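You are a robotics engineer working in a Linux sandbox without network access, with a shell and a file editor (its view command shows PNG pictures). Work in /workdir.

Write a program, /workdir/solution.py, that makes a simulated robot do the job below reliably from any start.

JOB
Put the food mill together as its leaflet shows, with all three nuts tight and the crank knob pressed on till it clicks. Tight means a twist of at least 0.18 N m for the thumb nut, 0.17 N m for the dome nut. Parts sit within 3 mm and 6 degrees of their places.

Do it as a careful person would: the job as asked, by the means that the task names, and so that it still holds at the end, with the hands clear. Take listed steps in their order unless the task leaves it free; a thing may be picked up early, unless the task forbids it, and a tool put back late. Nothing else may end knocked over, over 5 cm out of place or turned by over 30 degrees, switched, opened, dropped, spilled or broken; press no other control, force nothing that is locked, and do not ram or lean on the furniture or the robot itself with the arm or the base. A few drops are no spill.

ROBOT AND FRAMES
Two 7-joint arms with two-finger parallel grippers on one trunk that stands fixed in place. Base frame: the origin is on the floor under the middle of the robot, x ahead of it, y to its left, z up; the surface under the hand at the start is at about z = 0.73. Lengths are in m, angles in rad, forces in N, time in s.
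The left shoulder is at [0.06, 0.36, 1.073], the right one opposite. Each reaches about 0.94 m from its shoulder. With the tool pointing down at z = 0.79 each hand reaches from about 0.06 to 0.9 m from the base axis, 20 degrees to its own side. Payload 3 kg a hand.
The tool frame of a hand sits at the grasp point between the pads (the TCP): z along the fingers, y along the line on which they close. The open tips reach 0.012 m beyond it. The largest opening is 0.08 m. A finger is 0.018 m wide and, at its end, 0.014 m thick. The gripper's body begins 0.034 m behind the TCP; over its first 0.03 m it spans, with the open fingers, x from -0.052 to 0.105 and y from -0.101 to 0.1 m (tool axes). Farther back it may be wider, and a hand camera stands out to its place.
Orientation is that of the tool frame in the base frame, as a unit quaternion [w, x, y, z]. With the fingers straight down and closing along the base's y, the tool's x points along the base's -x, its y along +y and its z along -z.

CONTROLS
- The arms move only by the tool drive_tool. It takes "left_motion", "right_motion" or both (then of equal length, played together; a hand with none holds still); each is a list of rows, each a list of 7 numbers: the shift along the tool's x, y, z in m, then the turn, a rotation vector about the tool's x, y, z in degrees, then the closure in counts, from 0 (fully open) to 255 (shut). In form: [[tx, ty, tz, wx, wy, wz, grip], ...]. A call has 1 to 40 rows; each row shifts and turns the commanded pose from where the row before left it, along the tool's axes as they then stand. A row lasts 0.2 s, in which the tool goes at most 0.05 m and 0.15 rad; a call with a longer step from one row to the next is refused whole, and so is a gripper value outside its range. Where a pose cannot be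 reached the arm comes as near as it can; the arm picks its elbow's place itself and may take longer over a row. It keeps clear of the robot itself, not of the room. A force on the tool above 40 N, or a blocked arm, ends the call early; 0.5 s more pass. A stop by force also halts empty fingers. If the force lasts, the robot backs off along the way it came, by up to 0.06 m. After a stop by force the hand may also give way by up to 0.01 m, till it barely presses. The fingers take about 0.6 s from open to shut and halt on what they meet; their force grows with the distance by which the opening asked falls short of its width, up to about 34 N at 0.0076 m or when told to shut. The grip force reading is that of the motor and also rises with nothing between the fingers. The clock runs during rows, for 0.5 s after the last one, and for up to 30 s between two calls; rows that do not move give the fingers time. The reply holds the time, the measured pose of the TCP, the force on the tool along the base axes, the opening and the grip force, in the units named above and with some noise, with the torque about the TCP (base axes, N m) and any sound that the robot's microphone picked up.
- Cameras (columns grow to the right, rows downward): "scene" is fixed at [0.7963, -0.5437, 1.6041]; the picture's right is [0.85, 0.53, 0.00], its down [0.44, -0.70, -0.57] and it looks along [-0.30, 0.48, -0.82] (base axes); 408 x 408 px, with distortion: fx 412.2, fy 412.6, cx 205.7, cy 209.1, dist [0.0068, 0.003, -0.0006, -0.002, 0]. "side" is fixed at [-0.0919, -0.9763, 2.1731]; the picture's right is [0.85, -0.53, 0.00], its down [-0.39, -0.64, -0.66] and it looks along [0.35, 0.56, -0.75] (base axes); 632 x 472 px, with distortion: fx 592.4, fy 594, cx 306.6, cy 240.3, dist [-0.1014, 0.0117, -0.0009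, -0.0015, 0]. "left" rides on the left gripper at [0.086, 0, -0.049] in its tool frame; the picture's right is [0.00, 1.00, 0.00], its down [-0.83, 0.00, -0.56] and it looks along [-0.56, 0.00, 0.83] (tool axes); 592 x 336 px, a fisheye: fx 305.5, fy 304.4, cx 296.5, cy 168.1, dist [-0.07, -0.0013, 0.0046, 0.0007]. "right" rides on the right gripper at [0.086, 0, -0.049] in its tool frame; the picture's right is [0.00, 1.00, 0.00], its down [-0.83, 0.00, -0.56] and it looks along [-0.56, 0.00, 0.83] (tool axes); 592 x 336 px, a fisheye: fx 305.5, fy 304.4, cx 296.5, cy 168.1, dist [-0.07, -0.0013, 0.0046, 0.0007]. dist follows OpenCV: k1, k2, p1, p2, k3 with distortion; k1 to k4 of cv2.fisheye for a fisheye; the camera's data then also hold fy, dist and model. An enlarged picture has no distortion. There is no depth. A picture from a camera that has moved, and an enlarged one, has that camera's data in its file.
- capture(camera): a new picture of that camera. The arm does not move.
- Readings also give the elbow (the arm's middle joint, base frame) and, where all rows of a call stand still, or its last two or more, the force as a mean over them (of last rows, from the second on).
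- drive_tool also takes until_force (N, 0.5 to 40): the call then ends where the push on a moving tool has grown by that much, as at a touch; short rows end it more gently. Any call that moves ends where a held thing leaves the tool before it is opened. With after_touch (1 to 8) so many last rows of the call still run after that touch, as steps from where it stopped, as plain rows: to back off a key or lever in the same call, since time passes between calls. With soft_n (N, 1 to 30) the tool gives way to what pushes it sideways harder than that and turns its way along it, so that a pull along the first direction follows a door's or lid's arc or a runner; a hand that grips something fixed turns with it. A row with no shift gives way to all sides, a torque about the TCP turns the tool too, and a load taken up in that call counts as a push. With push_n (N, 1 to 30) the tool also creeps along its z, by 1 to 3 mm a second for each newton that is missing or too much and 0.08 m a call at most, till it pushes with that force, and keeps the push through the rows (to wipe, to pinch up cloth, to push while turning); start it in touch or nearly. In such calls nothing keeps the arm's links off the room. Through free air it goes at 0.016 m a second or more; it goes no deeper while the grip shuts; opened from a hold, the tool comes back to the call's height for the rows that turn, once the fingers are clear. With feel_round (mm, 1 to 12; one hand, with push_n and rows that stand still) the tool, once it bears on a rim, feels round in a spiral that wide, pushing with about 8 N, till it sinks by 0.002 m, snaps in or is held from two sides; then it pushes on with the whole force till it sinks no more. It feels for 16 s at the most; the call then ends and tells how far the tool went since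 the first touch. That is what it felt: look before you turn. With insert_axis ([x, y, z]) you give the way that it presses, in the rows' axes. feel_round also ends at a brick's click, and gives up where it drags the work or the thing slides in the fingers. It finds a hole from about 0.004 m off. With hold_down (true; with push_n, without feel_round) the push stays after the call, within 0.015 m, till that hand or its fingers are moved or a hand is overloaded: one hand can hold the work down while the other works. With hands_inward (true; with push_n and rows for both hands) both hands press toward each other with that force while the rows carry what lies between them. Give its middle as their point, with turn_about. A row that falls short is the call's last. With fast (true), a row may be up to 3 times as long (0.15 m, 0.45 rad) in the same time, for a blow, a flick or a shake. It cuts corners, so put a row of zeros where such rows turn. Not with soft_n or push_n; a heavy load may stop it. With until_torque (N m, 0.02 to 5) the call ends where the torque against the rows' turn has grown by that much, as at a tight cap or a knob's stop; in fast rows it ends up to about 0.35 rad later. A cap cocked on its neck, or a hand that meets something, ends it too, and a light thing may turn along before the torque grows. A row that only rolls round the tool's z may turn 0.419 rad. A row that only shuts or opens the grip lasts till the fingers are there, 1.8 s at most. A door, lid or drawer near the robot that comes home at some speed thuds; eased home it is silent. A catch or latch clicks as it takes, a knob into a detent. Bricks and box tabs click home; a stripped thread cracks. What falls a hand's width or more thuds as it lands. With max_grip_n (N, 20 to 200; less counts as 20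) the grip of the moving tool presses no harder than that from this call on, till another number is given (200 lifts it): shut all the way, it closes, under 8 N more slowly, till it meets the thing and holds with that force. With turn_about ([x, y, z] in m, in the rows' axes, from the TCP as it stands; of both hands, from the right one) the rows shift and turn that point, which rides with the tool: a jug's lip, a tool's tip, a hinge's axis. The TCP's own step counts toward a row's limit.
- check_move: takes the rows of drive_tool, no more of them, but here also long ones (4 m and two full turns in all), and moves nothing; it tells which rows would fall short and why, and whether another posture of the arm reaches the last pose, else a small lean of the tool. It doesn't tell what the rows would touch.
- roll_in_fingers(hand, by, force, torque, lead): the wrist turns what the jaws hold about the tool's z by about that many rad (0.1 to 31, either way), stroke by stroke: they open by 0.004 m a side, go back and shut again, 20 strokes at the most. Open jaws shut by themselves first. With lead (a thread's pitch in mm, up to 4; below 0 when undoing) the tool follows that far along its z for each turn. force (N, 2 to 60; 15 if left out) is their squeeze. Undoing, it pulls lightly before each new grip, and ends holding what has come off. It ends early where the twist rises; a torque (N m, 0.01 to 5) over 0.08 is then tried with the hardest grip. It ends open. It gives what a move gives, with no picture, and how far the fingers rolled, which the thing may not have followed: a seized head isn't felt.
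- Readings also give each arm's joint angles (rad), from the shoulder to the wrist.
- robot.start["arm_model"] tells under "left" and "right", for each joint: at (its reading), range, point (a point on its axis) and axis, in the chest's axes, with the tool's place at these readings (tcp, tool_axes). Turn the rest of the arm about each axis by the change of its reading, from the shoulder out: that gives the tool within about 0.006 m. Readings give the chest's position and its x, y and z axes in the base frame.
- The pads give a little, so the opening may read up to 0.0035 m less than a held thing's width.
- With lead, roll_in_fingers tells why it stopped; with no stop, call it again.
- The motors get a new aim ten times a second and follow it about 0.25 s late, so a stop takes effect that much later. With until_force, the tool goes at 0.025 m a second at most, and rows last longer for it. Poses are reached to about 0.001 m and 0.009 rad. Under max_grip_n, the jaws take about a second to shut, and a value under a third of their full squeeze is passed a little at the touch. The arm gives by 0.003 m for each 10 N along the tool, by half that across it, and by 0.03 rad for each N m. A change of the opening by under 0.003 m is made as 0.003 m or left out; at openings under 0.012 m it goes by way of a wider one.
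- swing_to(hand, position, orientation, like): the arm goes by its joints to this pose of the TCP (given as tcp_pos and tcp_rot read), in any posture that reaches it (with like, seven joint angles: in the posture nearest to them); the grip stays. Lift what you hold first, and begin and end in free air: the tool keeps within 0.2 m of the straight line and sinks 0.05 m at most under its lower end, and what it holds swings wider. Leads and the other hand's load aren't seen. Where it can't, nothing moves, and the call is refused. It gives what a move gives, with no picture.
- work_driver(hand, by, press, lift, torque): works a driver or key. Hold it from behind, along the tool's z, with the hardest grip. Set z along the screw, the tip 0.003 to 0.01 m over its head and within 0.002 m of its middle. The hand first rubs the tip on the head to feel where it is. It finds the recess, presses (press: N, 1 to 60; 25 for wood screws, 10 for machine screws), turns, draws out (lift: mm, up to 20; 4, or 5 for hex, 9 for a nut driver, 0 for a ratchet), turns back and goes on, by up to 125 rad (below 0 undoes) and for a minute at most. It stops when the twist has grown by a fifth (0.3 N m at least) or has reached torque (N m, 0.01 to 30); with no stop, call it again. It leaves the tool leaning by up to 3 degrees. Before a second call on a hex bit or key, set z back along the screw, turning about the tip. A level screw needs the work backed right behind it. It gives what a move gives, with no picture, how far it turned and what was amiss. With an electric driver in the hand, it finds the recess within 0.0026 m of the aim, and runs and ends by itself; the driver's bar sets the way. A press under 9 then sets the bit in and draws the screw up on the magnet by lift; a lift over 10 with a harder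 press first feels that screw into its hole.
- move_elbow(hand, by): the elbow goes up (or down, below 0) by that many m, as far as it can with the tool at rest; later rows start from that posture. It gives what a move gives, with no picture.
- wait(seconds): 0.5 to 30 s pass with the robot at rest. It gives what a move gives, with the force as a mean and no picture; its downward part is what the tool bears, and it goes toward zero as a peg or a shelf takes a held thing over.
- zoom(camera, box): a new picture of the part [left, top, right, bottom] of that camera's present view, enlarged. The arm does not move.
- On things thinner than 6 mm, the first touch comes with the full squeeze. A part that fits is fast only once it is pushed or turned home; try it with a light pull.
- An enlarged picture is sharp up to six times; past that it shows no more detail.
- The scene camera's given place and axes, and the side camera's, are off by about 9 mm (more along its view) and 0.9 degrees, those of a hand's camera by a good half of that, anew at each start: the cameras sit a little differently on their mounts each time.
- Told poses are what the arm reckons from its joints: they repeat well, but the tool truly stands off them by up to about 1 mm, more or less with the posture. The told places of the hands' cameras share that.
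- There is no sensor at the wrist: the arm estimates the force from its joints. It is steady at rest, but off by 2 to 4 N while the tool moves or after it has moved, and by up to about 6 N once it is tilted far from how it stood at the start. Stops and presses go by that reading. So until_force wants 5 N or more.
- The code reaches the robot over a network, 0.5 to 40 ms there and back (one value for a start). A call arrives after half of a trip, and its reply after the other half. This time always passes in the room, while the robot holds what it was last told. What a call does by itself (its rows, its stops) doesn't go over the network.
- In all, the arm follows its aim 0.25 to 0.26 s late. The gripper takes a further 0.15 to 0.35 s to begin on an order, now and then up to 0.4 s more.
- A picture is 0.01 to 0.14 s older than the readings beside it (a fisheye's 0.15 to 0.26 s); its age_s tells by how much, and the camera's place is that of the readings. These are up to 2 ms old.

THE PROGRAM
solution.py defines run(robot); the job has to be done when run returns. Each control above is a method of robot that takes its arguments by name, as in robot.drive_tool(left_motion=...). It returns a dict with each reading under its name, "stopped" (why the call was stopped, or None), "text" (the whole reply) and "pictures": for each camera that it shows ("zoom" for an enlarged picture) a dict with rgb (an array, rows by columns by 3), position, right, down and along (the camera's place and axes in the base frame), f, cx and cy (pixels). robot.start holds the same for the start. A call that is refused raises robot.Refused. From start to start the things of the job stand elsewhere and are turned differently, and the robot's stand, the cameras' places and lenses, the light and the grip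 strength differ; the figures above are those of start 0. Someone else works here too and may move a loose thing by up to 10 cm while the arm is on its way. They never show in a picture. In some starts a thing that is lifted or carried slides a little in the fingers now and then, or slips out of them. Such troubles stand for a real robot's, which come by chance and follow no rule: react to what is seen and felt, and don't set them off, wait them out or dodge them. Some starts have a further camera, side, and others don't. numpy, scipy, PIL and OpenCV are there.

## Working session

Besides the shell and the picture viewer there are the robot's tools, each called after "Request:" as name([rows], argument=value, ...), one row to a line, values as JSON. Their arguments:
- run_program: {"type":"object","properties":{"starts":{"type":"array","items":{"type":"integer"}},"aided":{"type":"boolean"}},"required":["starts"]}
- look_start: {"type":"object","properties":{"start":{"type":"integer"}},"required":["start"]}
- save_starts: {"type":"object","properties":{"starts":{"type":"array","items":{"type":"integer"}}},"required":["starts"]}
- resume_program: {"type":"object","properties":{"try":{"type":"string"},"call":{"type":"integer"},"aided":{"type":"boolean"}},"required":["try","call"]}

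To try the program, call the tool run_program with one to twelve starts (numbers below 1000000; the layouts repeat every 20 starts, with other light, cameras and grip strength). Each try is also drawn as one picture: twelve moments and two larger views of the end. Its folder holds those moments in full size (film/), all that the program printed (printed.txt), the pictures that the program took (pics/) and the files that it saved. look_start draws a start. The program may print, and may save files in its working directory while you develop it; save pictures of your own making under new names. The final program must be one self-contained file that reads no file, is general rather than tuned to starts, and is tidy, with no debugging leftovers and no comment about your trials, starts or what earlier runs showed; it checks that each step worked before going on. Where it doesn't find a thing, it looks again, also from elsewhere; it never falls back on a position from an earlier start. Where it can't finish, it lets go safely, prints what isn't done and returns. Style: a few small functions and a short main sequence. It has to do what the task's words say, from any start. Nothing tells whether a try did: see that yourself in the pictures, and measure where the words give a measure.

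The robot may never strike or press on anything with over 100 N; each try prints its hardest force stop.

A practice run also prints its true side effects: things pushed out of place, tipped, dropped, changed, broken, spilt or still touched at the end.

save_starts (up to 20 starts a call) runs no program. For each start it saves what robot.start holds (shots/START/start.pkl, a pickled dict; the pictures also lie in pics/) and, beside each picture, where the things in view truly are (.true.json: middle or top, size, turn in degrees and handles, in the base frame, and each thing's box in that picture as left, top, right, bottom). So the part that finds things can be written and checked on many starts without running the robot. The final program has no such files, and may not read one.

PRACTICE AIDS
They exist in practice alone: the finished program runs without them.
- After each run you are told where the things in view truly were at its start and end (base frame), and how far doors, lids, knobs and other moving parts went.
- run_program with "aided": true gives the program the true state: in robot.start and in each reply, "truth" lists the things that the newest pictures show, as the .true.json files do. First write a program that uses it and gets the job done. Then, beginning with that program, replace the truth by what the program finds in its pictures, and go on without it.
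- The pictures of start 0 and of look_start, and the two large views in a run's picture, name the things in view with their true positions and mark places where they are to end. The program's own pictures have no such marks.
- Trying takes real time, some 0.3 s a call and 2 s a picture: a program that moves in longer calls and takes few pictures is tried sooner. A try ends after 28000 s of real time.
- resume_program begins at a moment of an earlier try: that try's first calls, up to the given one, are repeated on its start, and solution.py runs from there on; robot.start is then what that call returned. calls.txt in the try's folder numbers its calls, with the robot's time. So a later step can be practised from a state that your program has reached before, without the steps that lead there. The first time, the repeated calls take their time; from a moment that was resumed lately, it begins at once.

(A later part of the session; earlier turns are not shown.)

View /workdir/runs/054_start137/film.png

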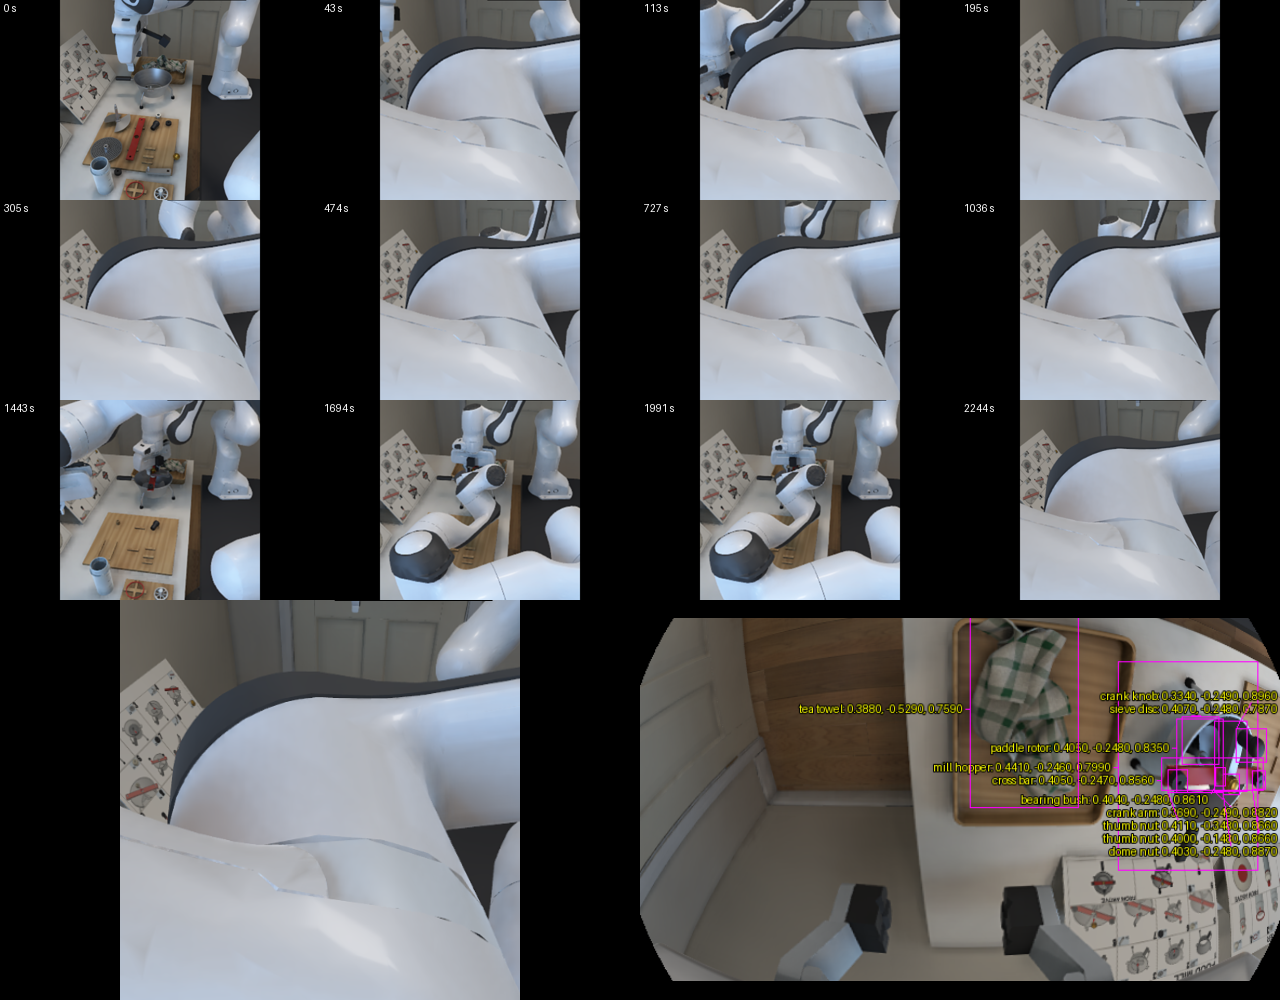

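Request:
run_program(starts=[106,107,108,110,111,112,113,114], aided=false)

```text
start 106: the program ran to its end; ended at 2453 s after 718 calls; force stops 0; side effects: none; picture: runs/055_start106/film.png
truly, at the start (base frame, m): mill hopper middle [0.502, -0.14, 0.799], turned -89.0 degrees; sieve disc middle [0.575, 0.225, 0.757], turned 90.0 degrees; paddle rotor middle [0.575, 0.075, 0.797], turned -90.0 degrees; cross bar middle [0.475, 0.15, 0.751], turned -90.0 degrees; bearing bush middle [0.41, 0.04, 0.747], turned 90.0 degrees; crank arm middle [0.426, 0.313, 0.745], turned 178.0 degrees; thumb nut middle [0.343, 0.286, 0.747], turned -109.0 degrees; thumb nut middle [0.301, 0.203, 0.742], turned 87.0 degrees; dome nut middle [0.282, 0.078, 0.738], turned 79.0 degrees; crank knob middle [0.41, 0.105, 0.761], turned 90.0 degrees; shaker beaker middle [0.53, 0.37, 0.796], turned -90.0 degrees; food mill leaflet middle [0.793, -0.154, 0.863], turned -91.0 degrees; sealing ring middle [0.427, 0.375, 0.75], turned 90.0 degrees; shaker lid middle [0.427, 0.468, 0.766], turned 90.0 degrees; gravy shaker leaflet middle [0.844, 0.37, 0.863], turned -90.0 degrees; tea towel middle [0.438, -0.429, 0.759], its own corners [[0.588, -0.383, 0.737], [0.45, -0.407, 0.737], [0.318, -0.503, 0.748], [0.409, -0.442, 0.788]], 19% lying open
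truly, at the end (base frame, m): mill hopper middle [0.504, -0.143, 0.799], turned -90.0 degrees; sieve disc middle [0.538, -0.144, 0.787], turned 65.0 degrees; paddle rotor middle [0.54, -0.143, 0.835], turned -93.0 degrees; cross bar middle [0.539, -0.144, 0.856], turned -90.0 degrees; bearing bush middle [0.54, -0.143, 0.861], turned 90.0 degrees; crank arm middle [0.576, -0.142, 0.882], turned 2.0 degrees; thumb nut middle [0.539, -0.043, 0.866], turned -139.0 degrees; thumb nut middle [0.539, -0.243, 0.866], turned 31.0 degrees; dome nut middle [0.542, -0.143, 0.887], turned 102.0 degrees; crank knob middle [0.611, -0.14, 0.896], turned 64.0 degrees; goat cheese round middle [0.317, 0.673, 0.748], turned 90.0 degrees; goat cheese round middle [0.317, 0.739, 0.748], turned 90.0 degrees; lamb patty middle [0.417, 0.707, 0.747], turned 90.0 degrees; shaker lid middle [0.427, 0.468, 0.766], turned 90.0 degrees; spout cap middle [0.342, 0.46, 0.748], turned 90.0 degrees; goat cheese round middle [0.317, 0.805, 0.748], turned 90.0 degrees
Trouble: the thumb nut has been moved.
The food mill is assembled.

start 107: the program ran to its end; ended at 1922 s after 544 calls; force stops 0; side effects: none; picture: runs/055_start107/film.png
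truly, at the start (base frame, m): mill hopper middle [0.468, -0.178, 0.799], turned -90.0 degrees; sieve disc middle [0.575, 0.175, 0.757], turned 90.0 degrees; paddle rotor middle [0.575, 0.025, 0.797], turned -90.0 degrees; cross bar middle [0.475, 0.1, 0.751], turned -90.0 degrees; bearing bush middle [0.41, -0.01, 0.747], turned 90.0 degrees; crank arm middle [0.408, 0.24, 0.757], turned -54.0 degrees; thumb nut middle [0.339, 0.214, 0.747], turned 80.0 degrees; thumb nut middle [0.367, 0.139, 0.747], turned 81.0 degrees; dome nut middle [0.318, 0.001, 0.748], turned -152.0 degrees; crank knob middle [0.41, 0.055, 0.761], turned 90.0 degrees; shaker beaker middle [0.53, 0.32, 0.796], turned -90.0 degrees; sealing ring middle [0.427, 0.325, 0.75], turned 90.0 degrees; mill parts board middle [0.48, 0.1, 0.744], turned -90.0 degrees; shaker lid middle [0.427, 0.418, 0.766], turned 90.0 degrees; gravy shaker leaflet middle [0.844, 0.32, 0.863], turned -90.0 degrees; drying board middle [0.387, 0.37, 0.739], turned -90.0 degrees
truly, at the end (base frame, m): mill hopper middle [0.467, -0.178, 0.799], turned -90.0 degrees; sieve disc middle [0.501, -0.177, 0.787], turned 74.0 degrees; paddle rotor middle [0.503, -0.177, 0.835], turned -95.0 degrees; cross bar middle [0.503, -0.178, 0.856], turned -90.0 degrees; bearing bush middle [0.504, -0.177, 0.861], turned -54.0 degrees; crank arm middle [0.539, -0.177, 0.882], turned 0.0 degrees; thumb nut middle [0.503, -0.078, 0.866], turned 42.0 degrees; thumb nut middle [0.502, -0.278, 0.866], turned 19.0 degrees; dome nut middle [0.506, -0.177, 0.887], turned 79.0 degrees; crank knob middle [0.575, -0.176, 0.896], turned 48.0 degrees; goat cheese round middle [0.317, 0.623, 0.748], turned 90.0 degrees; goat cheese round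 middle [0.317, 0.689, 0.748], turned 90.0 degrees; lamb patty middle [0.417, 0.657, 0.747], turned 90.0 degrees; tea towel middle [0.438, -0.479, 0.759], its own corners [[0.588, -0.433, 0.737], [0.45, -0.457, 0.737], [0.318, -0.553, 0.748], [0.409, -0.492, 0.788]], 19% lying open; lamb patty middle [0.5, 0.657, 0.747], turned 160.0 degrees; mushroom cap middle [0.42, 0.761, 0.745], turned -170.0 degrees
The food mill is assembled.

start 108: the program ran to its end; ended at 1978 s after 564 calls; force stops 0; side effects: none; picture: runs/055_start108/film.png
truly, at the start (base frame, m): mill hopper middle [0.575, -0.243, 0.799], turned -90.0 degrees; sieve disc middle [0.656, 0.14, 0.757], turned 96.0 degrees; paddle rotor middle [0.67, -0.009, 0.797], turned -84.0 degrees; cross bar middle [0.564, 0.056, 0.751], turned -84.0 degrees; bearing bush middle [0.51, -0.06, 0.747], turned 96.0 degrees; crank arm middle [0.5, 0.146, 0.763], turned 122.0 degrees; thumb nut middle [0.395, -0.033, 0.742], turned -88.0 degrees; thumb nut middle [0.412, 0.093, 0.747], turned 15.0 degrees; dome nut middle [0.431, 0.179, 0.748], turned -67.0 degrees; crank knob middle [0.503, 0.005, 0.761], turned 96.0 degrees; shaker beaker middle [0.63, 0.27, 0.796], turned -90.0 degrees; sealing ring middle [0.527, 0.275, 0.75], turned 90.0 degrees; shaker lid middle [0.527, 0.368, 0.766], turned 90.0 degrees; mill parts board middle [0.569, 0.056, 0.744], turned -84.0 degrees; mixing wheel middle [0.442, 0.275, 0.754], turned 90.0 degrees; drying board middle [0.487, 0.32, 0.739], turned -90.0 degrees
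truly, at the end (base frame, m): mill hopper middle [0.575, -0.245, 0.799], turned -91.0 degrees; sieve disc middle [0.609, -0.246, 0.787], turned 85.0 degrees; paddle rotor middle [0.611, -0.246, 0.835], turned -95.0 degrees; cross bar middle [0.611, -0.245, 0.856], turned -91.0 degrees; bearing bush middle [0.612, -0.246, 0.861], turned 40.0 degrees; crank arm middle [0.647, -0.245, 0.882], turned 0.0 degrees; thumb nut middle [0.609, -0.345, 0.866], turned 70.0 degrees; thumb nut middle [0.613, -0.145, 0.866], turned 10.0 degrees; dome nut middle [0.613, -0.246, 0.887], turned 167.0 degrees; crank knob middle [0.682, -0.245, 0.897], turned 66.0 degrees; goat cheese round middle [0.417, 0.639, 0.748], turned 90.0 degrees; goat cheese round middle [0.417, 0.573, 0.748], turned 90.0 degrees; goat cheese round middle [0.417, 0.705, 0.748], turned 90.0 degrees; lamb patty middle [0.517, 0.607, 0.747], turned 90.0 degrees; tomato slice middle [0.417, 0.784, 0.746], turned 140.0 degrees; topping board middle [0.417, 0.765, 0.735], turned -90.0 degrees
The food mill is assembled.

start 110: the program ran to its end; ended at 2235 s after 653 calls; force stops 0; side effects: none; picture: runs/055_start110/film.png
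truly, at the start (base frame, m): mill hopper middle [0.477, -0.231, 0.799], turned -90.0 degrees; sieve disc middle [0.575, 0.125, 0.757], turned 90.0 degrees; paddle rotor middle [0.561, 0.002, 0.791], turned -170.0 degrees; cross bar middle [0.475, 0.05, 0.751], turned -90.0 degrees; bearing bush middle [0.421, -0.087, 0.747], turned 101.0 degrees; crank arm middle [0.389, 0.071, 0.758], turned 133.0 degrees; thumb nut middle [0.294, 0.172, 0.737], turned -133.0 degrees; thumb nut middle [0.433, 0.204, 0.742], turned 1.0 degrees; dome nut middle [0.28, 0.086, 0.738], turned 26.0 degrees; crank knob middle [0.427, -0.017, 0.753], turned -55.0 degrees; shaker beaker middle [0.53, 0.27, 0.796], turned -90.0 degrees; sealing ring middle [0.427, 0.275, 0.75], turned 90.0 degrees; shaker lid middle [0.427, 0.368, 0.766], turned 90.0 degrees; mill parts board middle [0.48, 0.05, 0.744], turned -90.0 degrees; gravy shaker leaflet middle [0.844, 0.27, 0.863], turned -90.0 degrees; drying board middle [0.387, 0.32, 0.739], turned -90.0 degrees
truly, at the end (base frame, m): mill hopper middle [0.478, -0.231, 0.799], turned -89.0 degrees; sieve disc middle [0.512, -0.23, 0.787], turned 60.0 degrees; paddle rotor middle [0.514, -0.23, 0.835], turned 86.0 degrees; cross bar middle [0.514, -0.23, 0.856], turned -89.0 degrees; bearing bush middle [0.515, -0.23, 0.861], turned 127.0 degrees; crank arm middle [0.55, -0.229, 0.882], turned 2.0 degrees; thumb nut middle [0.512, -0.13, 0.866], turned 89.0 degrees; thumb nut middle [0.516, -0.33, 0.866], turned -79.0 degrees; dome nut middle [0.517, -0.23, 0.887], turned 3.0 degrees; crank knob middle [0.585, -0.227, 0.896], turned 27.0 degrees; goat cheese round middle [0.317, 0.639, 0.748], turned 90.0 degrees; goat cheese round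 middle [0.317, 0.573, 0.748], turned 90.0 degrees; goat cheese round middle [0.317, 0.705, 0.748], turned 90.0 degrees; lamb patty middle [0.417, 0.607, 0.747], turned 90.0 degrees; tea towel middle [0.438, -0.529, 0.759], its own corners [[0.588, -0.483, 0.737], [0.45, -0.507, 0.737], [0.318, -0.603, 0.748], [0.409, -0.542, 0.788]], 19% lying open; mushroom cap middle [0.42, 0.711, 0.745], turned -170.0 degrees
The food mill is assembled.

start 111: the program ran to its end; ended at 2491 s after 749 calls; force stops 0; side effects: none; picture: runs/055_start111/film.png
truly, at the start (base frame, m): mill hopper middle [0.467, -0.148, 0.799], turned -92.0 degrees; sieve disc middle [0.525, 0.225, 0.757], turned 90.0 degrees; paddle rotor middle [0.525, 0.075, 0.797], turned -90.0 degrees; cross bar middle [0.425, 0.15, 0.751], turned -90.0 degrees; bearing bush middle [0.364, -0.004, 0.741], turned 121.0 degrees; crank arm middle [0.336, 0.153, 0.755], turned -6.0 degrees; thumb nut middle [0.284, 0.31, 0.742], turned 7.0 degrees; thumb nut middle [0.295, 0.208, 0.747], turned -79.0 degrees; dome nut middle [0.252, 0.135, 0.743], turned -93.0 degrees; crank knob middle [0.36, 0.105, 0.761], turned 90.0 degrees; shaker beaker middle [0.48, 0.37, 0.796], turned -90.0 degrees; sealing ring middle [0.377, 0.375, 0.75], turned 90.0 degrees; mill parts board middle [0.43, 0.15, 0.744], turned -90.0 degrees; shaker lid middle [0.377, 0.468, 0.766], turned 90.0 degrees; mixing wheel middle [0.292, 0.375, 0.754], turned 90.0 degrees; drying board middle [0.337, 0.42, 0.739], turned -90.0 degrees
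truly, at the end (base frame, m): mill hopper middle [0.467, -0.149, 0.799], turned -93.0 degrees; sieve disc middle [0.501, -0.15, 0.787], turned 72.0 degrees; paddle rotor middle [0.503, -0.149, 0.835], turned -88.0 degrees; cross bar middle [0.503, -0.15, 0.856], turned -93.0 degrees; bearing bush middle [0.504, -0.149, 0.861], turned -20.0 degrees; crank arm middle [0.539, -0.144, 0.882], turned 7.0 degrees; thumb nut middle [0.497, -0.25, 0.866], turned -139.0 degrees; thumb nut middle [0.508, -0.051, 0.866], turned -57.0 degrees; dome nut middle [0.506, -0.149, 0.887], turned -100.0 degrees; crank knob middle [0.574, -0.14, 0.896], turned 44.0 degrees; goat cheese round middle [0.267, 0.673, 0.748], turned 90.0 degrees; lamb patty middle [0.367, 0.707, 0.747], turned 90.0 degrees; shaker lid middle [0.377, 0.468, 0.766], turned 90.0 degrees; goat cheese round middle [0.267, 0.739, 0.748], turned 90.0 degrees; lamb patty middle [0.45, 0.707, 0.747], turned 160.0 degrees; spout cap middle [0.292, 0.46, 0.748], turned 90.0 degrees
Trouble: the sieve disc has slipped out of the fingers.
Trouble: the crank arm has been moved.
Trouble: the dome nut has slipped out of the fingers.
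The food mill is assembled.

start 112: the program ran to its end; ended at 2043 s after 588 calls; force stops 0; side effects: none; picture: runs/055_start112/film.png
truly, at the start (base frame, m): mill hopper middle [0.543, -0.302, 0.799], turned -89.0 degrees; sieve disc middle [0.625, 0.075, 0.757], turned 90.0 degrees; paddle rotor middle [0.625, -0.075, 0.797], turned -90.0 degrees; cross bar middle [0.525, 0.0, 0.751], turned -90.0 degrees; bearing bush middle [0.464, -0.139, 0.747], turned -49.0 degrees; crank arm middle [0.465, 0.149, 0.759], turned 115.0 degrees; thumb nut middle [0.354, 0.037, 0.74], turned -44.0 degrees; thumb nut middle [0.467, 0.066, 0.747], turned 154.0 degrees; dome nut middle [0.409, 0.047, 0.748], turned 38.0 degrees; crank knob middle [0.472, -0.079, 0.753], turned 108.0 degrees; shaker beaker middle [0.58, 0.22, 0.796], turned -90.0 degrees; sealing ring middle [0.477, 0.225, 0.75], turned 90.0 degrees; mill parts board middle [0.53, 0.0, 0.744], turned -90.0 degrees; tea towel middle [0.488, -0.579, 0.759], its own corners [[0.638, -0.533, 0.737], [0.5, -0.557, 0.737], [0.368, -0.653, 0.748], [0.459, -0.592, 0.788]], 19% lying open; wooden tray middle [0.51, -0.555, 0.747], turned -90.0 degrees; shaker lid middle [0.477, 0.318, 0.766], turned 90.0 degrees
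truly, at the end (base frame, m): mill hopper middle [0.544, -0.303, 0.799], turned -90.0 degrees; sieve disc middle [0.578, -0.302, 0.787], turned 78.0 degrees; paddle rotor middle [0.58, -0.302, 0.835], turned -97.0 degrees; cross bar middle [0.58, -0.303, 0.856], turned -90.0 degrees; bearing bush middle [0.581, -0.303, 0.861], turned -90.0 degrees; crank arm middle [0.616, -0.304, 0.882], turned -1.0 degrees; thumb nut middle [0.579, -0.203, 0.866], turned -83.0 degrees; thumb nut middle [0.58, -0.403, 0.866], turned 63.0 degrees; dome nut middle [0.583, -0.303, 0.887], turned -69.0 degrees; crank knob middle [0.651, -0.304, 0.896], turned -6.0 degrees; goat cheese round middle [0.367, 0.589, 0.748], turned 90.0 degrees; goat cheese round middle [0.367, 0.655, 0.748], turned 90.0 degrees; goat cheese round middle [0.367, 0.523, 0.748], turned 90.0 degrees; tomato slice middle [0.367, 0.734, 0.746], turned 140.0 degrees; tea towel middle [0.488, -0.579, 0.759], its own corners [[0.638, -0.533, 0.737], [0.5, -0.557, 0.737], [0.368, -0.653, 0.748], [0.459, -0.592, 0.788]], 19% lying open; topping board middle [0.367, 0.715, 0.735], turned -90.0 degrees
Trouble: the sieve disc has slipped out of the fingers.
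The food mill is assembled.

start 113: the program ran to its end; ended at 2632 s after 815 calls; force stops 0; side effects: none; picture: runs/055_start113/film.png
truly, at the start (base frame, m): mill hopper middle [0.527, -0.188, 0.799], turned 97.0 degrees; sieve disc middle [0.675, 0.175, 0.757], turned 90.0 degrees; paddle rotor middle [0.675, 0.025, 0.797], turned -90.0 degrees; cross bar middle [0.575, 0.1, 0.751], turned -90.0 degrees; bearing bush middle [0.528, -0.001, 0.747], turned -24.0 degrees; crank arm middle [0.436, 0.112, 0.755], turned -36.0 degrees; thumb nut middle [0.457, 0.018, 0.747], turned -129.0 degrees; thumb nut middle [0.395, -0.019, 0.737], turned -121.0 degrees; dome nut middle [0.409, 0.254, 0.743], turned -142.0 degrees; crank knob middle [0.51, 0.055, 0.761], turned 90.0 degrees; shaker beaker middle [0.63, 0.32, 0.796], turned -90.0 degrees; sealing ring middle [0.527, 0.325, 0.75], turned 90.0 degrees; shaker lid middle [0.527, 0.418, 0.766], turned 90.0 degrees; mill parts board middle [0.58, 0.1, 0.744], turned -90.0 degrees; mixing wheel middle [0.442, 0.325, 0.754], turned 90.0 degrees; drying board middle [0.487, 0.37, 0.739], turned -90.0 degrees
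truly, at the end (base frame, m): mill hopper middle [0.525, -0.189, 0.799], turned 95.0 degrees; sieve disc middle [0.492, -0.192, 0.787], turned 50.0 degrees; paddle rotor middle [0.49, -0.192, 0.835], turned -89.0 degrees; cross bar middle [0.49, -0.192, 0.856], turned -85.0 degrees; bearing bush middle [0.489, -0.192, 0.861], turned -49.0 degrees; crank arm middle [0.454, -0.196, 0.882], turned -173.0 degrees; thumb nut middle [0.499, -0.292, 0.866], turned 171.0 degrees; thumb nut middle [0.481, -0.092, 0.866], turned -134.0 degrees; dome nut middle [0.488, -0.192, 0.887], turned -57.0 degrees; crank knob middle [0.42, -0.2, 0.896], turned -101.0 degrees; goat cheese round middle [0.417, 0.623, 0.748], turned 90.0 degrees; goat cheese round middle [0.417, 0.689, 0.748], turned 90.0 degrees; goat cheese round middle [0.417, 0.755, 0.748], turned 90.0 degrees; lamb patty middle [0.517, 0.657, 0.747], turned 90.0 degrees; spout cap middle [0.442, 0.41, 0.748], turned 90.0 degrees; tomato slice middle [0.417, 0.834, 0.746], turned 140.0 degrees
Trouble: the dome nut has slipped out of the fingers.
Trouble: the dome nut has slipped out of the fingers.
Trouble: the crank knob has slipped out of the fingers.
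Trouble: the crank knob has been moved.
The food mill is assembled.

start 114: the program ran to its end; ended at 2474 s after 737 calls; force stops 0; side effects: none; picture: runs/055_start114/film.png
truly, at the start (base frame, m): mill hopper middle [0.507, -0.196, 0.799], turned -87.0 degrees; sieve disc middle [0.575, 0.175, 0.757], turned 90.0 degrees; paddle rotor middle [0.575, 0.025, 0.797], turned -90.0 degrees; cross bar middle [0.475, 0.1, 0.751], turned -90.0 degrees; bearing bush middle [0.488, -0.043, 0.747], turned -167.0 degrees; crank arm middle [0.402, 0.221, 0.762], turned 149.0 degrees; thumb nut middle [0.319, 0.233, 0.747], turned 122.0 degrees; thumb nut middle [0.319, -0.015, 0.747], turned -114.0 degrees; dome nut middle [0.293, 0.051, 0.738], turned -133.0 degrees; crank knob middle [0.426, 0.04, 0.753], turned 67.0 degrees; shaker beaker middle [0.53, 0.32, 0.796], turned -90.0 degrees; wooden tray middle [0.46, -0.455, 0.747], turned -90.0 degrees; tea towel middle [0.438, -0.479, 0.759], its own corners [[0.587, -0.434, 0.737], [0.45, -0.457, 0.737], [0.318, -0.553, 0.748], [0.409, -0.492, 0.788]], 19% lying open; food mill leaflet middle [0.865, -0.221, 0.863], turned -81.0 degrees; gravy shaker leaflet middle [0.844, 0.32, 0.863], turned -90.0 degrees; mill parts board middle [0.48, 0.1, 0.744], turned -90.0 degrees
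truly, at the end (base frame, m): mill hopper middle [0.506, -0.198, 0.799], turned -87.0 degrees; sieve disc middle [0.54, -0.196, 0.787], turned 65.0 degrees; paddle rotor middle [0.542, -0.197, 0.835], turned -96.0 degrees; cross bar middle [0.542, -0.197, 0.856], turned -87.0 degrees; bearing bush middle [0.543, -0.197, 0.861], turned -87.0 degrees; crank arm middle [0.579, -0.198, 0.882], turned 0.0 degrees; thumb nut middle [0.546, -0.297, 0.866], turned 162.0 degrees; thumb nut middle [0.537, -0.097, 0.866], turned -153.0 degrees; dome nut middle [0.545, -0.197, 0.887], turned 153.0 degrees; crank knob middle [0.614, -0.198, 0.896], turned -22.0 degrees; goat cheese round middle [0.317, 0.623, 0.748], turned 90.0 degrees; goat cheese round middle [0.317, 0.689, 0.748], turned 90.0 degrees; lamb patty middle [0.417, 0.657, 0.747], turned 90.0 degrees; goat cheese round middle [0.317, 0.755, 0.748], turned 90.0 degrees; tea towel middle [0.438, -0.479, 0.759], its own corners [[0.587, -0.434, 0.737], [0.45, -0.457, 0.737], [0.318, -0.553, 0.748], [0.409, -0.492, 0.788]], 19% lying open; lamb patty middle [0.5, 0.657, 0.747], turned 160.0 degrees
Trouble: the thumb nut has slipped out of the fingers.
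Trouble: the crank knob has slipped out of the fingers.
The food mill is assembled.
```

```bash
cd /workdir && md5sum solution.py && cp solution.py /workdir/dev/final_055.py && ls runs | sed 's/_start.*//' | uniq -c | tr '\n' ' ' && echo && ls -la dev && echo ---- && cat dev/x0.py && echo ---- && cat dev/x1.py && echo ---- && cat dev/hooks.py && cat build.sh
```

```text
369085a01139c991af35ba5bae03c1c6  solution.py
      1 002       1 003       1 004       4 005       2 006      12 007       2 008       2 009       1 010       1 011       1 012       1 013       1 014       1 015       2 016       1 017       1 018       2 019       8 020       8 021       8 022      10 023       1 024       1 025      10 026       2 027       1 028       1 029       1 030       1 031       1 032       1 033       1 034       1 035       1 036       1 037       1 038       1 039       1 040       1 041       4 042       1 043      10 044       1 045       1 046       1 047      10 048       1 049       1 050       1 051       1 052       8 053       8 054       8 055 
total 460
drwxr-xr-x  2 agent agent  4096 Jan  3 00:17 .
drwxr-xr-x 10 agent agent  4096 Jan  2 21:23 ..
-rw-r--r--  1 agent agent  5576 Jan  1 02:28 P0.npy
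-rw-r--r--  1 agent agent   798 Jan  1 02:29 ba.pkl
-rw-r--r--  1 agent agent  2061 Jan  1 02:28 ba.py
-rw-r--r--  1 agent agent  1366 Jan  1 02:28 ba2.py
-rw-r--r--  1 agent agent  1455 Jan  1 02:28 ba3.py
-rw-r--r--  1 agent agent  1031 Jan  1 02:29 ba4.py
-rw-r--r--  1 agent agent  1063 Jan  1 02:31 ba5.py
-rw-r--r--  1 agent agent   798 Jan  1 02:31 ba_tcp.pkl
-rw-r--r--  1 agent agent  3642 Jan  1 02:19 base.py
-rw-r--r--  1 agent agent  2014 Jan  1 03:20 common.py
-rw-r--r--  1 agent agent  1019 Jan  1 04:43 det.py
-rw-r--r--  1 agent agent  1298 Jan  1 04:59 det2.py
-rw-r--r--  1 agent agent  3429 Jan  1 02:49 dims.py
-rw-r--r--  1 agent agent  1712 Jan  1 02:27 dots.py
-rw-r--r--  1 agent agent   739 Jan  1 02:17 e1.py
-rw-r--r--  1 agent agent  1417 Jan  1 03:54 e10.py
-rw-r--r--  1 agent agent  1718 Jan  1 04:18 e11.py
-rw-r--r--  1 agent agent   890 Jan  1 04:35 e12.py
-rw-r--r--  1 agent agent  1498 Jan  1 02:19 e2.py
-rw-r--r--  1 agent agent  2808 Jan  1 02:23 e3.py
-rw-r--r--  1 agent agent  1376 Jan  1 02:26 e4.py
-rw-r--r--  1 agent agent  2072 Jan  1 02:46 e5.py
-rw-r--r--  1 agent agent  3606 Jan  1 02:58 e6.py
-rw-r--r--  1 agent agent  3744 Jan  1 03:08 e7.py
-rw-r--r--  1 agent agent   862 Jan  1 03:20 e8.py
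-rw-r--r--  1 agent agent  3175 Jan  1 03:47 e9.py
-rw-r--r--  1 agent agent   354 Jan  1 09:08 ed.py
-rw-r--r--  1 agent agent 71322 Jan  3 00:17 final_055.py
-rw-r--r--  1 agent agent  1724 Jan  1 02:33 fing.pkl
-rw-r--r--  1 agent agent  1572 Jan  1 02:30 fing.py
-rw-r--r--  1 agent agent  3516 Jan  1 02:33 fing2.py
-rw-r--r--  1 agent agent   652 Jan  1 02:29 grid.py
-rw-r--r--  1 agent agent  2831 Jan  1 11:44 hooks.py
-rwxr-xr-x  1 agent agent   257 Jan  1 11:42 lg.sh
-rw-r--r--  1 agent agent  1798 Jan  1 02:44 lib.py
-rw-r--r--  1 agent agent   851 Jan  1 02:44 m1.py
-rw-r--r--  1 agent agent  1540 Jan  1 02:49 m2.py
-rw-r--r--  1 agent agent  1956 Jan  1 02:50 m3.py
-rw-r--r--  1 agent agent  2415 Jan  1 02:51 m4.py
-rw-r--r--  1 agent agent   371 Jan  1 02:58 m5.py
-rw-r--r--  1 agent agent  2438 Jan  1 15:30 mode_drop.py
-rw-r--r--  1 agent agent  1532 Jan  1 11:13 mode_odd.py
-rw-r--r--  1 agent agent  1198 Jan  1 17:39 mode_probe.py
-rw-r--r--  1 agent agent   683 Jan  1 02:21 mont.py
-rw-r--r--  1 agent agent  5442 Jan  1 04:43 old_f_work.py
-rw-r--r--  1 agent agent  2795 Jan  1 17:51 pl.py
-rw-r--r--  1 agent agent  2277 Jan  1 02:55 s1.py
-rw-r--r--  1 agent agent  1396 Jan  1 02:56 s2.py
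-rw-r--r--  1 agent agent   656 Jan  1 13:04 sh.py
-rw-r--r--  1 agent agent  3676 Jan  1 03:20 state2.pkl
-rw-r--r--  1 agent agent  5648 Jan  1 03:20 state2.py
-rw-r--r--  1 agent agent   491 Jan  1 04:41 sv.py
-rw-r--r--  1 agent agent   688 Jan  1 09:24 t1.py
-rw-r--r--  1 agent agent  1308 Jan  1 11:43 t10.py
-rw-r--r--  1 agent agent   368 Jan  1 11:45 t11.py
-rw-r--r--  1 agent agent   890 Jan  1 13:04 t12.py
-rw-r--r--  1 agent agent  1645 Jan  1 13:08 t13.py
-rw-r--r--  1 agent agent   899 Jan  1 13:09 t14.py
-rw-r--r--  1 agent agent  1022 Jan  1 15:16 t15.py
-rw-r--r--  1 agent agent   951 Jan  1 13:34 t16.py
-rw-r--r--  1 agent agent  1523 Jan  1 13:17 t17.py
-rw-r--r--  1 agent agent   477 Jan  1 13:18 t18.py
-rw-r--r--  1 agent agent   724 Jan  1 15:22 t19.py
-rw-r--r--  1 agent agent   137 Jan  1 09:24 t2.py
-rw-r--r--  1 agent agent  1112 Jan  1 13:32 t20.py
-rw-r--r--  1 agent agent  1711 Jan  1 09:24 t3.py
-rw-r--r--  1 agent agent   895 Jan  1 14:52 t30.py
-rw-r--r--  1 agent agent  1187 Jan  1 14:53 t31.py
-rw-r--r--  1 agent agent   927 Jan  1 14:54 t32.py
-rw-r--r--  1 agent agent  1252 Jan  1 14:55 t33.py
-rw-r--r--  1 agent agent   782 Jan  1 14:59 t34.py
-rw-r--r--  1 agent agent  1505 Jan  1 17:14 t35.py
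-rw-r--r--  1 agent agent   860 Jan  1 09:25 t4.py
-rw-r--r--  1 agent agent  1252 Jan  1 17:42 t40.py
-rw-r--r--  1 agent agent  2323 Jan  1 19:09 t41.py
-rw-r--r--  1 agent agent  1239 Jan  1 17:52 t42.py
-rw-r--r--  1 agent agent  1625 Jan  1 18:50 t43.py
-rw-r--r--  1 agent agent   605 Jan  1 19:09 t44.py
-rw-r--r--  1 agent agent  1296 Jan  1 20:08 t45.py
-rw-r--r--  1 agent agent  1028 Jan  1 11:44 t5.py
-rw-r--r--  1 agent agent   489 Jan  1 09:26 t6.py
-rw-r--r--  1 agent agent  1519 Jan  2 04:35 t60.out
-rw-r--r--  1 agent agent  1120 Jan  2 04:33 t60.py
-rw-r--r--  1 agent agent   797 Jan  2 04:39 t61.py
-rw-r--r--  1 agent agent   748 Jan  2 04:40 t62.py
-rw-r--r--  1 agent agent  1017 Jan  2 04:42 t63.py
-rw-r--r--  1 agent agent   527 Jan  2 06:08 t64.py
-rw-r--r--  1 agent agent   583 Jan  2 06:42 t65.py
-rw-r--r--  1 agent agent  1247 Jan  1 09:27 t7.py
-rw-r--r--  1 agent agent   359 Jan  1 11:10 t8.py
-rw-r--r--  1 agent agent   409 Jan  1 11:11 t9.py
-rw-r--r--  1 agent agent  1287 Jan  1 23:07 x0.py
-rw-r--r--  1 agent agent   905 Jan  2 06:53 x1.py
----
def setup(robot):
    b = Bench(robot); R, L = b.right, b.left
    for h in b.hands: h.grip = 255 if h.opening < 2 else int(255 * (1 - h.opening / 80))
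    return b, R, L
def state(robot, R, L, what):
    r = robot.capture(camera='scene'); T = truths(r); y = lambda n: T[n]['yaw'] if n in T else np.nan
    c = lambda n: (np.round(np.array(T[n]['centre']) * 1000).astype(int).tolist(), T[n]['tilt']) if n in T else None
    print(what, 'crank-rotor', (y('crank arm') - y('paddle rotor') + 45) % 90 - 45, 'nut-rotor', (y('dome nut') - y('paddle rotor')) % 360, 'crank', y('crank arm'), c('crank arm'), 'nut', c('dome nut'), 'Tz', R.reply['right_ft_torque'][2], 'FL', R.reply['left_force'], 'yaw %.1f' % R.yaw_and_lean(R.pose)[0], (R.stopped or '')[:40])
def restore(b, path):
    D = pickle.load(open(path, 'rb'))
    b.things, b.boards, b.bare_top, b.bare_boards = (D[k].astype(float) for k in ('things', 'boards', 'top', 'bare'))
    b.mill, b.fitted = D['mill'], {PARTS[k]: v for k, v in D['fitted'].items()}; b.emptied, b.sighted, b.views = [], {}, []
def nr(robot):
    T = truths(robot.capture(camera='scene')); y = lambda n: T[n]['yaw'] if n in T else np.nan
    return (y('dome nut') - y('paddle rotor')) % 360, (y('crank arm') - y('paddle rotor') + 45) % 90 - 45, y('crank arm')
----
def run(robot):
    b, R, L = setup(robot)
    R.park(); L.park(); L.open(0)
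    for x, y in [(408, -249), (390, -120), (400, -310), (480, -80), (700, -300), (700, -60), (550, -200)]:
        axis = shift(x, y, 730 + 50)
        for off in (0, -12, 12):
            way = L.bearing(axis) + off
            stop = axis @ turn(z=way) @ tool_pose((-74, 0, 150), 0, -60)
            via = tool_pose((560, 260, 1050), way)
            ok = R.arrives(tool_pose((x, y, 730 + 50 + 162), way + 208))
            a = L.arrives(via)
            try: c = stand_at(L, stop)
            except Trouble: c = 'TROUBLE'
            j = np.round(L.joints, 1); el = np.round(L.reply['left_elbow'], 2)
            L.move(L.pose @ shift(z=-110), stride=12); e = L.arrives(via)
            try: L.park(); p = True
            except Trouble: p = False
            print(x, y, off, ok, 'via', a, 'stop', c, j, el, 'back', e, p)
----
import pickle, time
np.set_printoptions(precision=2, suppress=True, linewidth=200)
LOG, COUNT, T0, NOW = open('log.txt', 'w'), [0], time.time(), [0]
def fmt(a):
    if isinstance(a, np.ndarray) and a.shape == (4, 4): return f'{a[:3, 3]}/{rotvec(a).round(1)}'
    if isinstance(a, (float, np.floating)): return f'{a:.2f}'
    if isinstance(a, tuple): return '(' + ' '.join(map(fmt, a)) + ')'
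    return str(a)
def note(*args):
    args = list(args); tag = ''
    for i, a in enumerate(args):
        if isinstance(a, list) and a and isinstance(a[0], View):
            pose, shape = args[i - 2], args[i + 1]; COUNT[0] += 1; tag = f' #{COUNT[0]}'; ims = []
            for v in a:
                im = v.rgb.copy()
                for u in v.pixels(v.edges(shape, pose)[0]): cv2.circle(im, tuple((u * 16).astype(int)), 18, (0, 255, 0), -1, cv2.LINE_AA, 4)
                ims.append(im)
            cv2.imwrite(f'n{COUNT[0]:03d}.jpg', np.hstack(ims)[..., ::-1])
            pickle.dump(dict(args=[x for x in args if isinstance(x, (str, np.ndarray, float))], views=[vd(v) for v in a]), open(f'n{COUNT[0]:03d}.pkl', 'wb'))
            del args[i:i + 2]; break
    LOG.write(f'[{NOW[0]:.0f}] ' + ' '.join(map(fmt, args)) + tag + '\n'); LOG.flush()
def vd(v): return dict(pic=dict(rgb=v.rgb, f=v.focal, cx=v.middle[0], cy=v.middle[1]), camera=v.camera, screens=[s.astype('f4') for s in v.screens])
def say(hand, what):
    r = hand.reply; note(what, 't', r['time_s'], hand.pose[:3, 3], 'F', r[hand.side + '_force'], 'T', r[hand.side + '_ft_torque'], 'op', hand.opening, r['stopped'], '|', r['text'].split('time_s')[0][:600].replace('\n', ' '), {k: v for k, v in r.items() if not (k.startswith(('left', 'right', 'chest')) or k in ('text', 'pictures', 'truth', 'stopped', 'time_s'))})
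def truths(reply):
    T = {}
    for t in reply['truth']:
        if 'centre' in t: T[t['name'] + '2' * (t['name'] in T)] = t
    return T
def dump(name, views):
    COUNT[0] += 1; pickle.dump(dict(views=[vd(v) for v in views]), open(f'{name}{COUNT[0]:03d}.pkl', 'wb')); note('dump', name, COUNT[0])
_read = Hand.read
def _logged_read(self, reply):
    NOW[0] = reply['time_s']; self.reply = reply
    if reply.get('heard'): note('HEARD', reply['heard'])
    return _read(self, reply)
Hand.read = _logged_read
PARTS = [hopper] + [p for p, _ in STEPS]
_plan = plan
def plan(bench, part, pose):
    COUNT[0] += 1; t = time.process_time()
    pickle.dump(dict(things=bench.things.astype('f4'), boards=bench.boards.astype('f4'), top=bench.bare_top.astype('f4'), bare=bench.bare_boards.astype('f4'), mill=bench.mill, fitted={PARTS.index(p): v for p, v in bench.fitted.items()}, part=PARTS.index(part), pose=pose), open(f'plan{COUNT[0]:03d}.pkl', 'wb'))
    try: return _plan(bench, part, pose)
    finally: note('planned', COUNT[0], time.process_time() - t)
#!/bin/bash
cd /workdir && cat src/*.py dev/hooks.py > solution.py && python -m pyflakes solution.py 2>/dev/null; python -c "
import ast;ast.parse(open('/workdir/solution.py').read())"
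```

```bash
cd /workdir && tail -60 runs/055_start107/calls.txt | cut -c1-220; ls runs/055_start107/pics | tail -8
```

```text
485 1785.0 s zoom
486 1785.0 s zoom
487 1799.7 s check_move
488 1804.2 s drive_tool
489 1804.2 s zoom
490 1804.2 s zoom
491 1804.3 s check_move
492 1808.4 s drive_tool
493 1808.4 s zoom
494 1808.5 s zoom
495 1811.0 s check_move
496 1814.7 s drive_tool
497 1814.7 s zoom
498 1814.8 s zoom
499 1814.8 s check_move
500 1818.9 s drive_tool
501 1819.0 s zoom
502 1819.0 s zoom
503 1838.4 s check_move
504 1842.2 s drive_tool
505 1842.2 s zoom
506 1842.2 s check_move
507 1846.7 s drive_tool
508 1846.7 s zoom
509 1861.0 s check_move
510 1861.1 s check_move
511 1861.8 s drive_tool
512 1866.7 s drive_tool
513 1866.7 s zoom
514 1868.8 s drive_tool
515 1872.3 s drive_tool
516 1873.4 s drive_tool
517 1875.7 s drive_tool
518 1875.7 s zoom
519 1876.5 s drive_tool
520 1880.8 s drive_tool
521 1880.8 s zoom
522 1881.5 s drive_tool
523 1881.8 s zoom
524 1884.2 s drive_tool
525 1888.1 s drive_tool
526 1889.4 s drive_tool
527 1890.7 s drive_tool
528 1892.0 s drive_tool
529 1893.3 s drive_tool
530 1895.1 s drive_tool
531 1896.8 s drive_tool
532 1898.3 s drive_tool
533 1903.0 s drive_tool
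534 1905.6 s swing_to
535 1905.6 s check_move
536 1909.5 s drive_tool
537 1909.5 s zoom
538 1909.5 s zoom
539 1909.6 s check_move
540 1913.7 s drive_tool
541 1913.7 s zoom
542 1913.8 s zoom
543 1921.2 s drive_tool
544 1922.1 s swing_to
589_zoom.json
589_zoom.png
590_zoom.json
590_zoom.png
593_zoom.json
593_zoom.png
594_zoom.json
594_zoom.png
```

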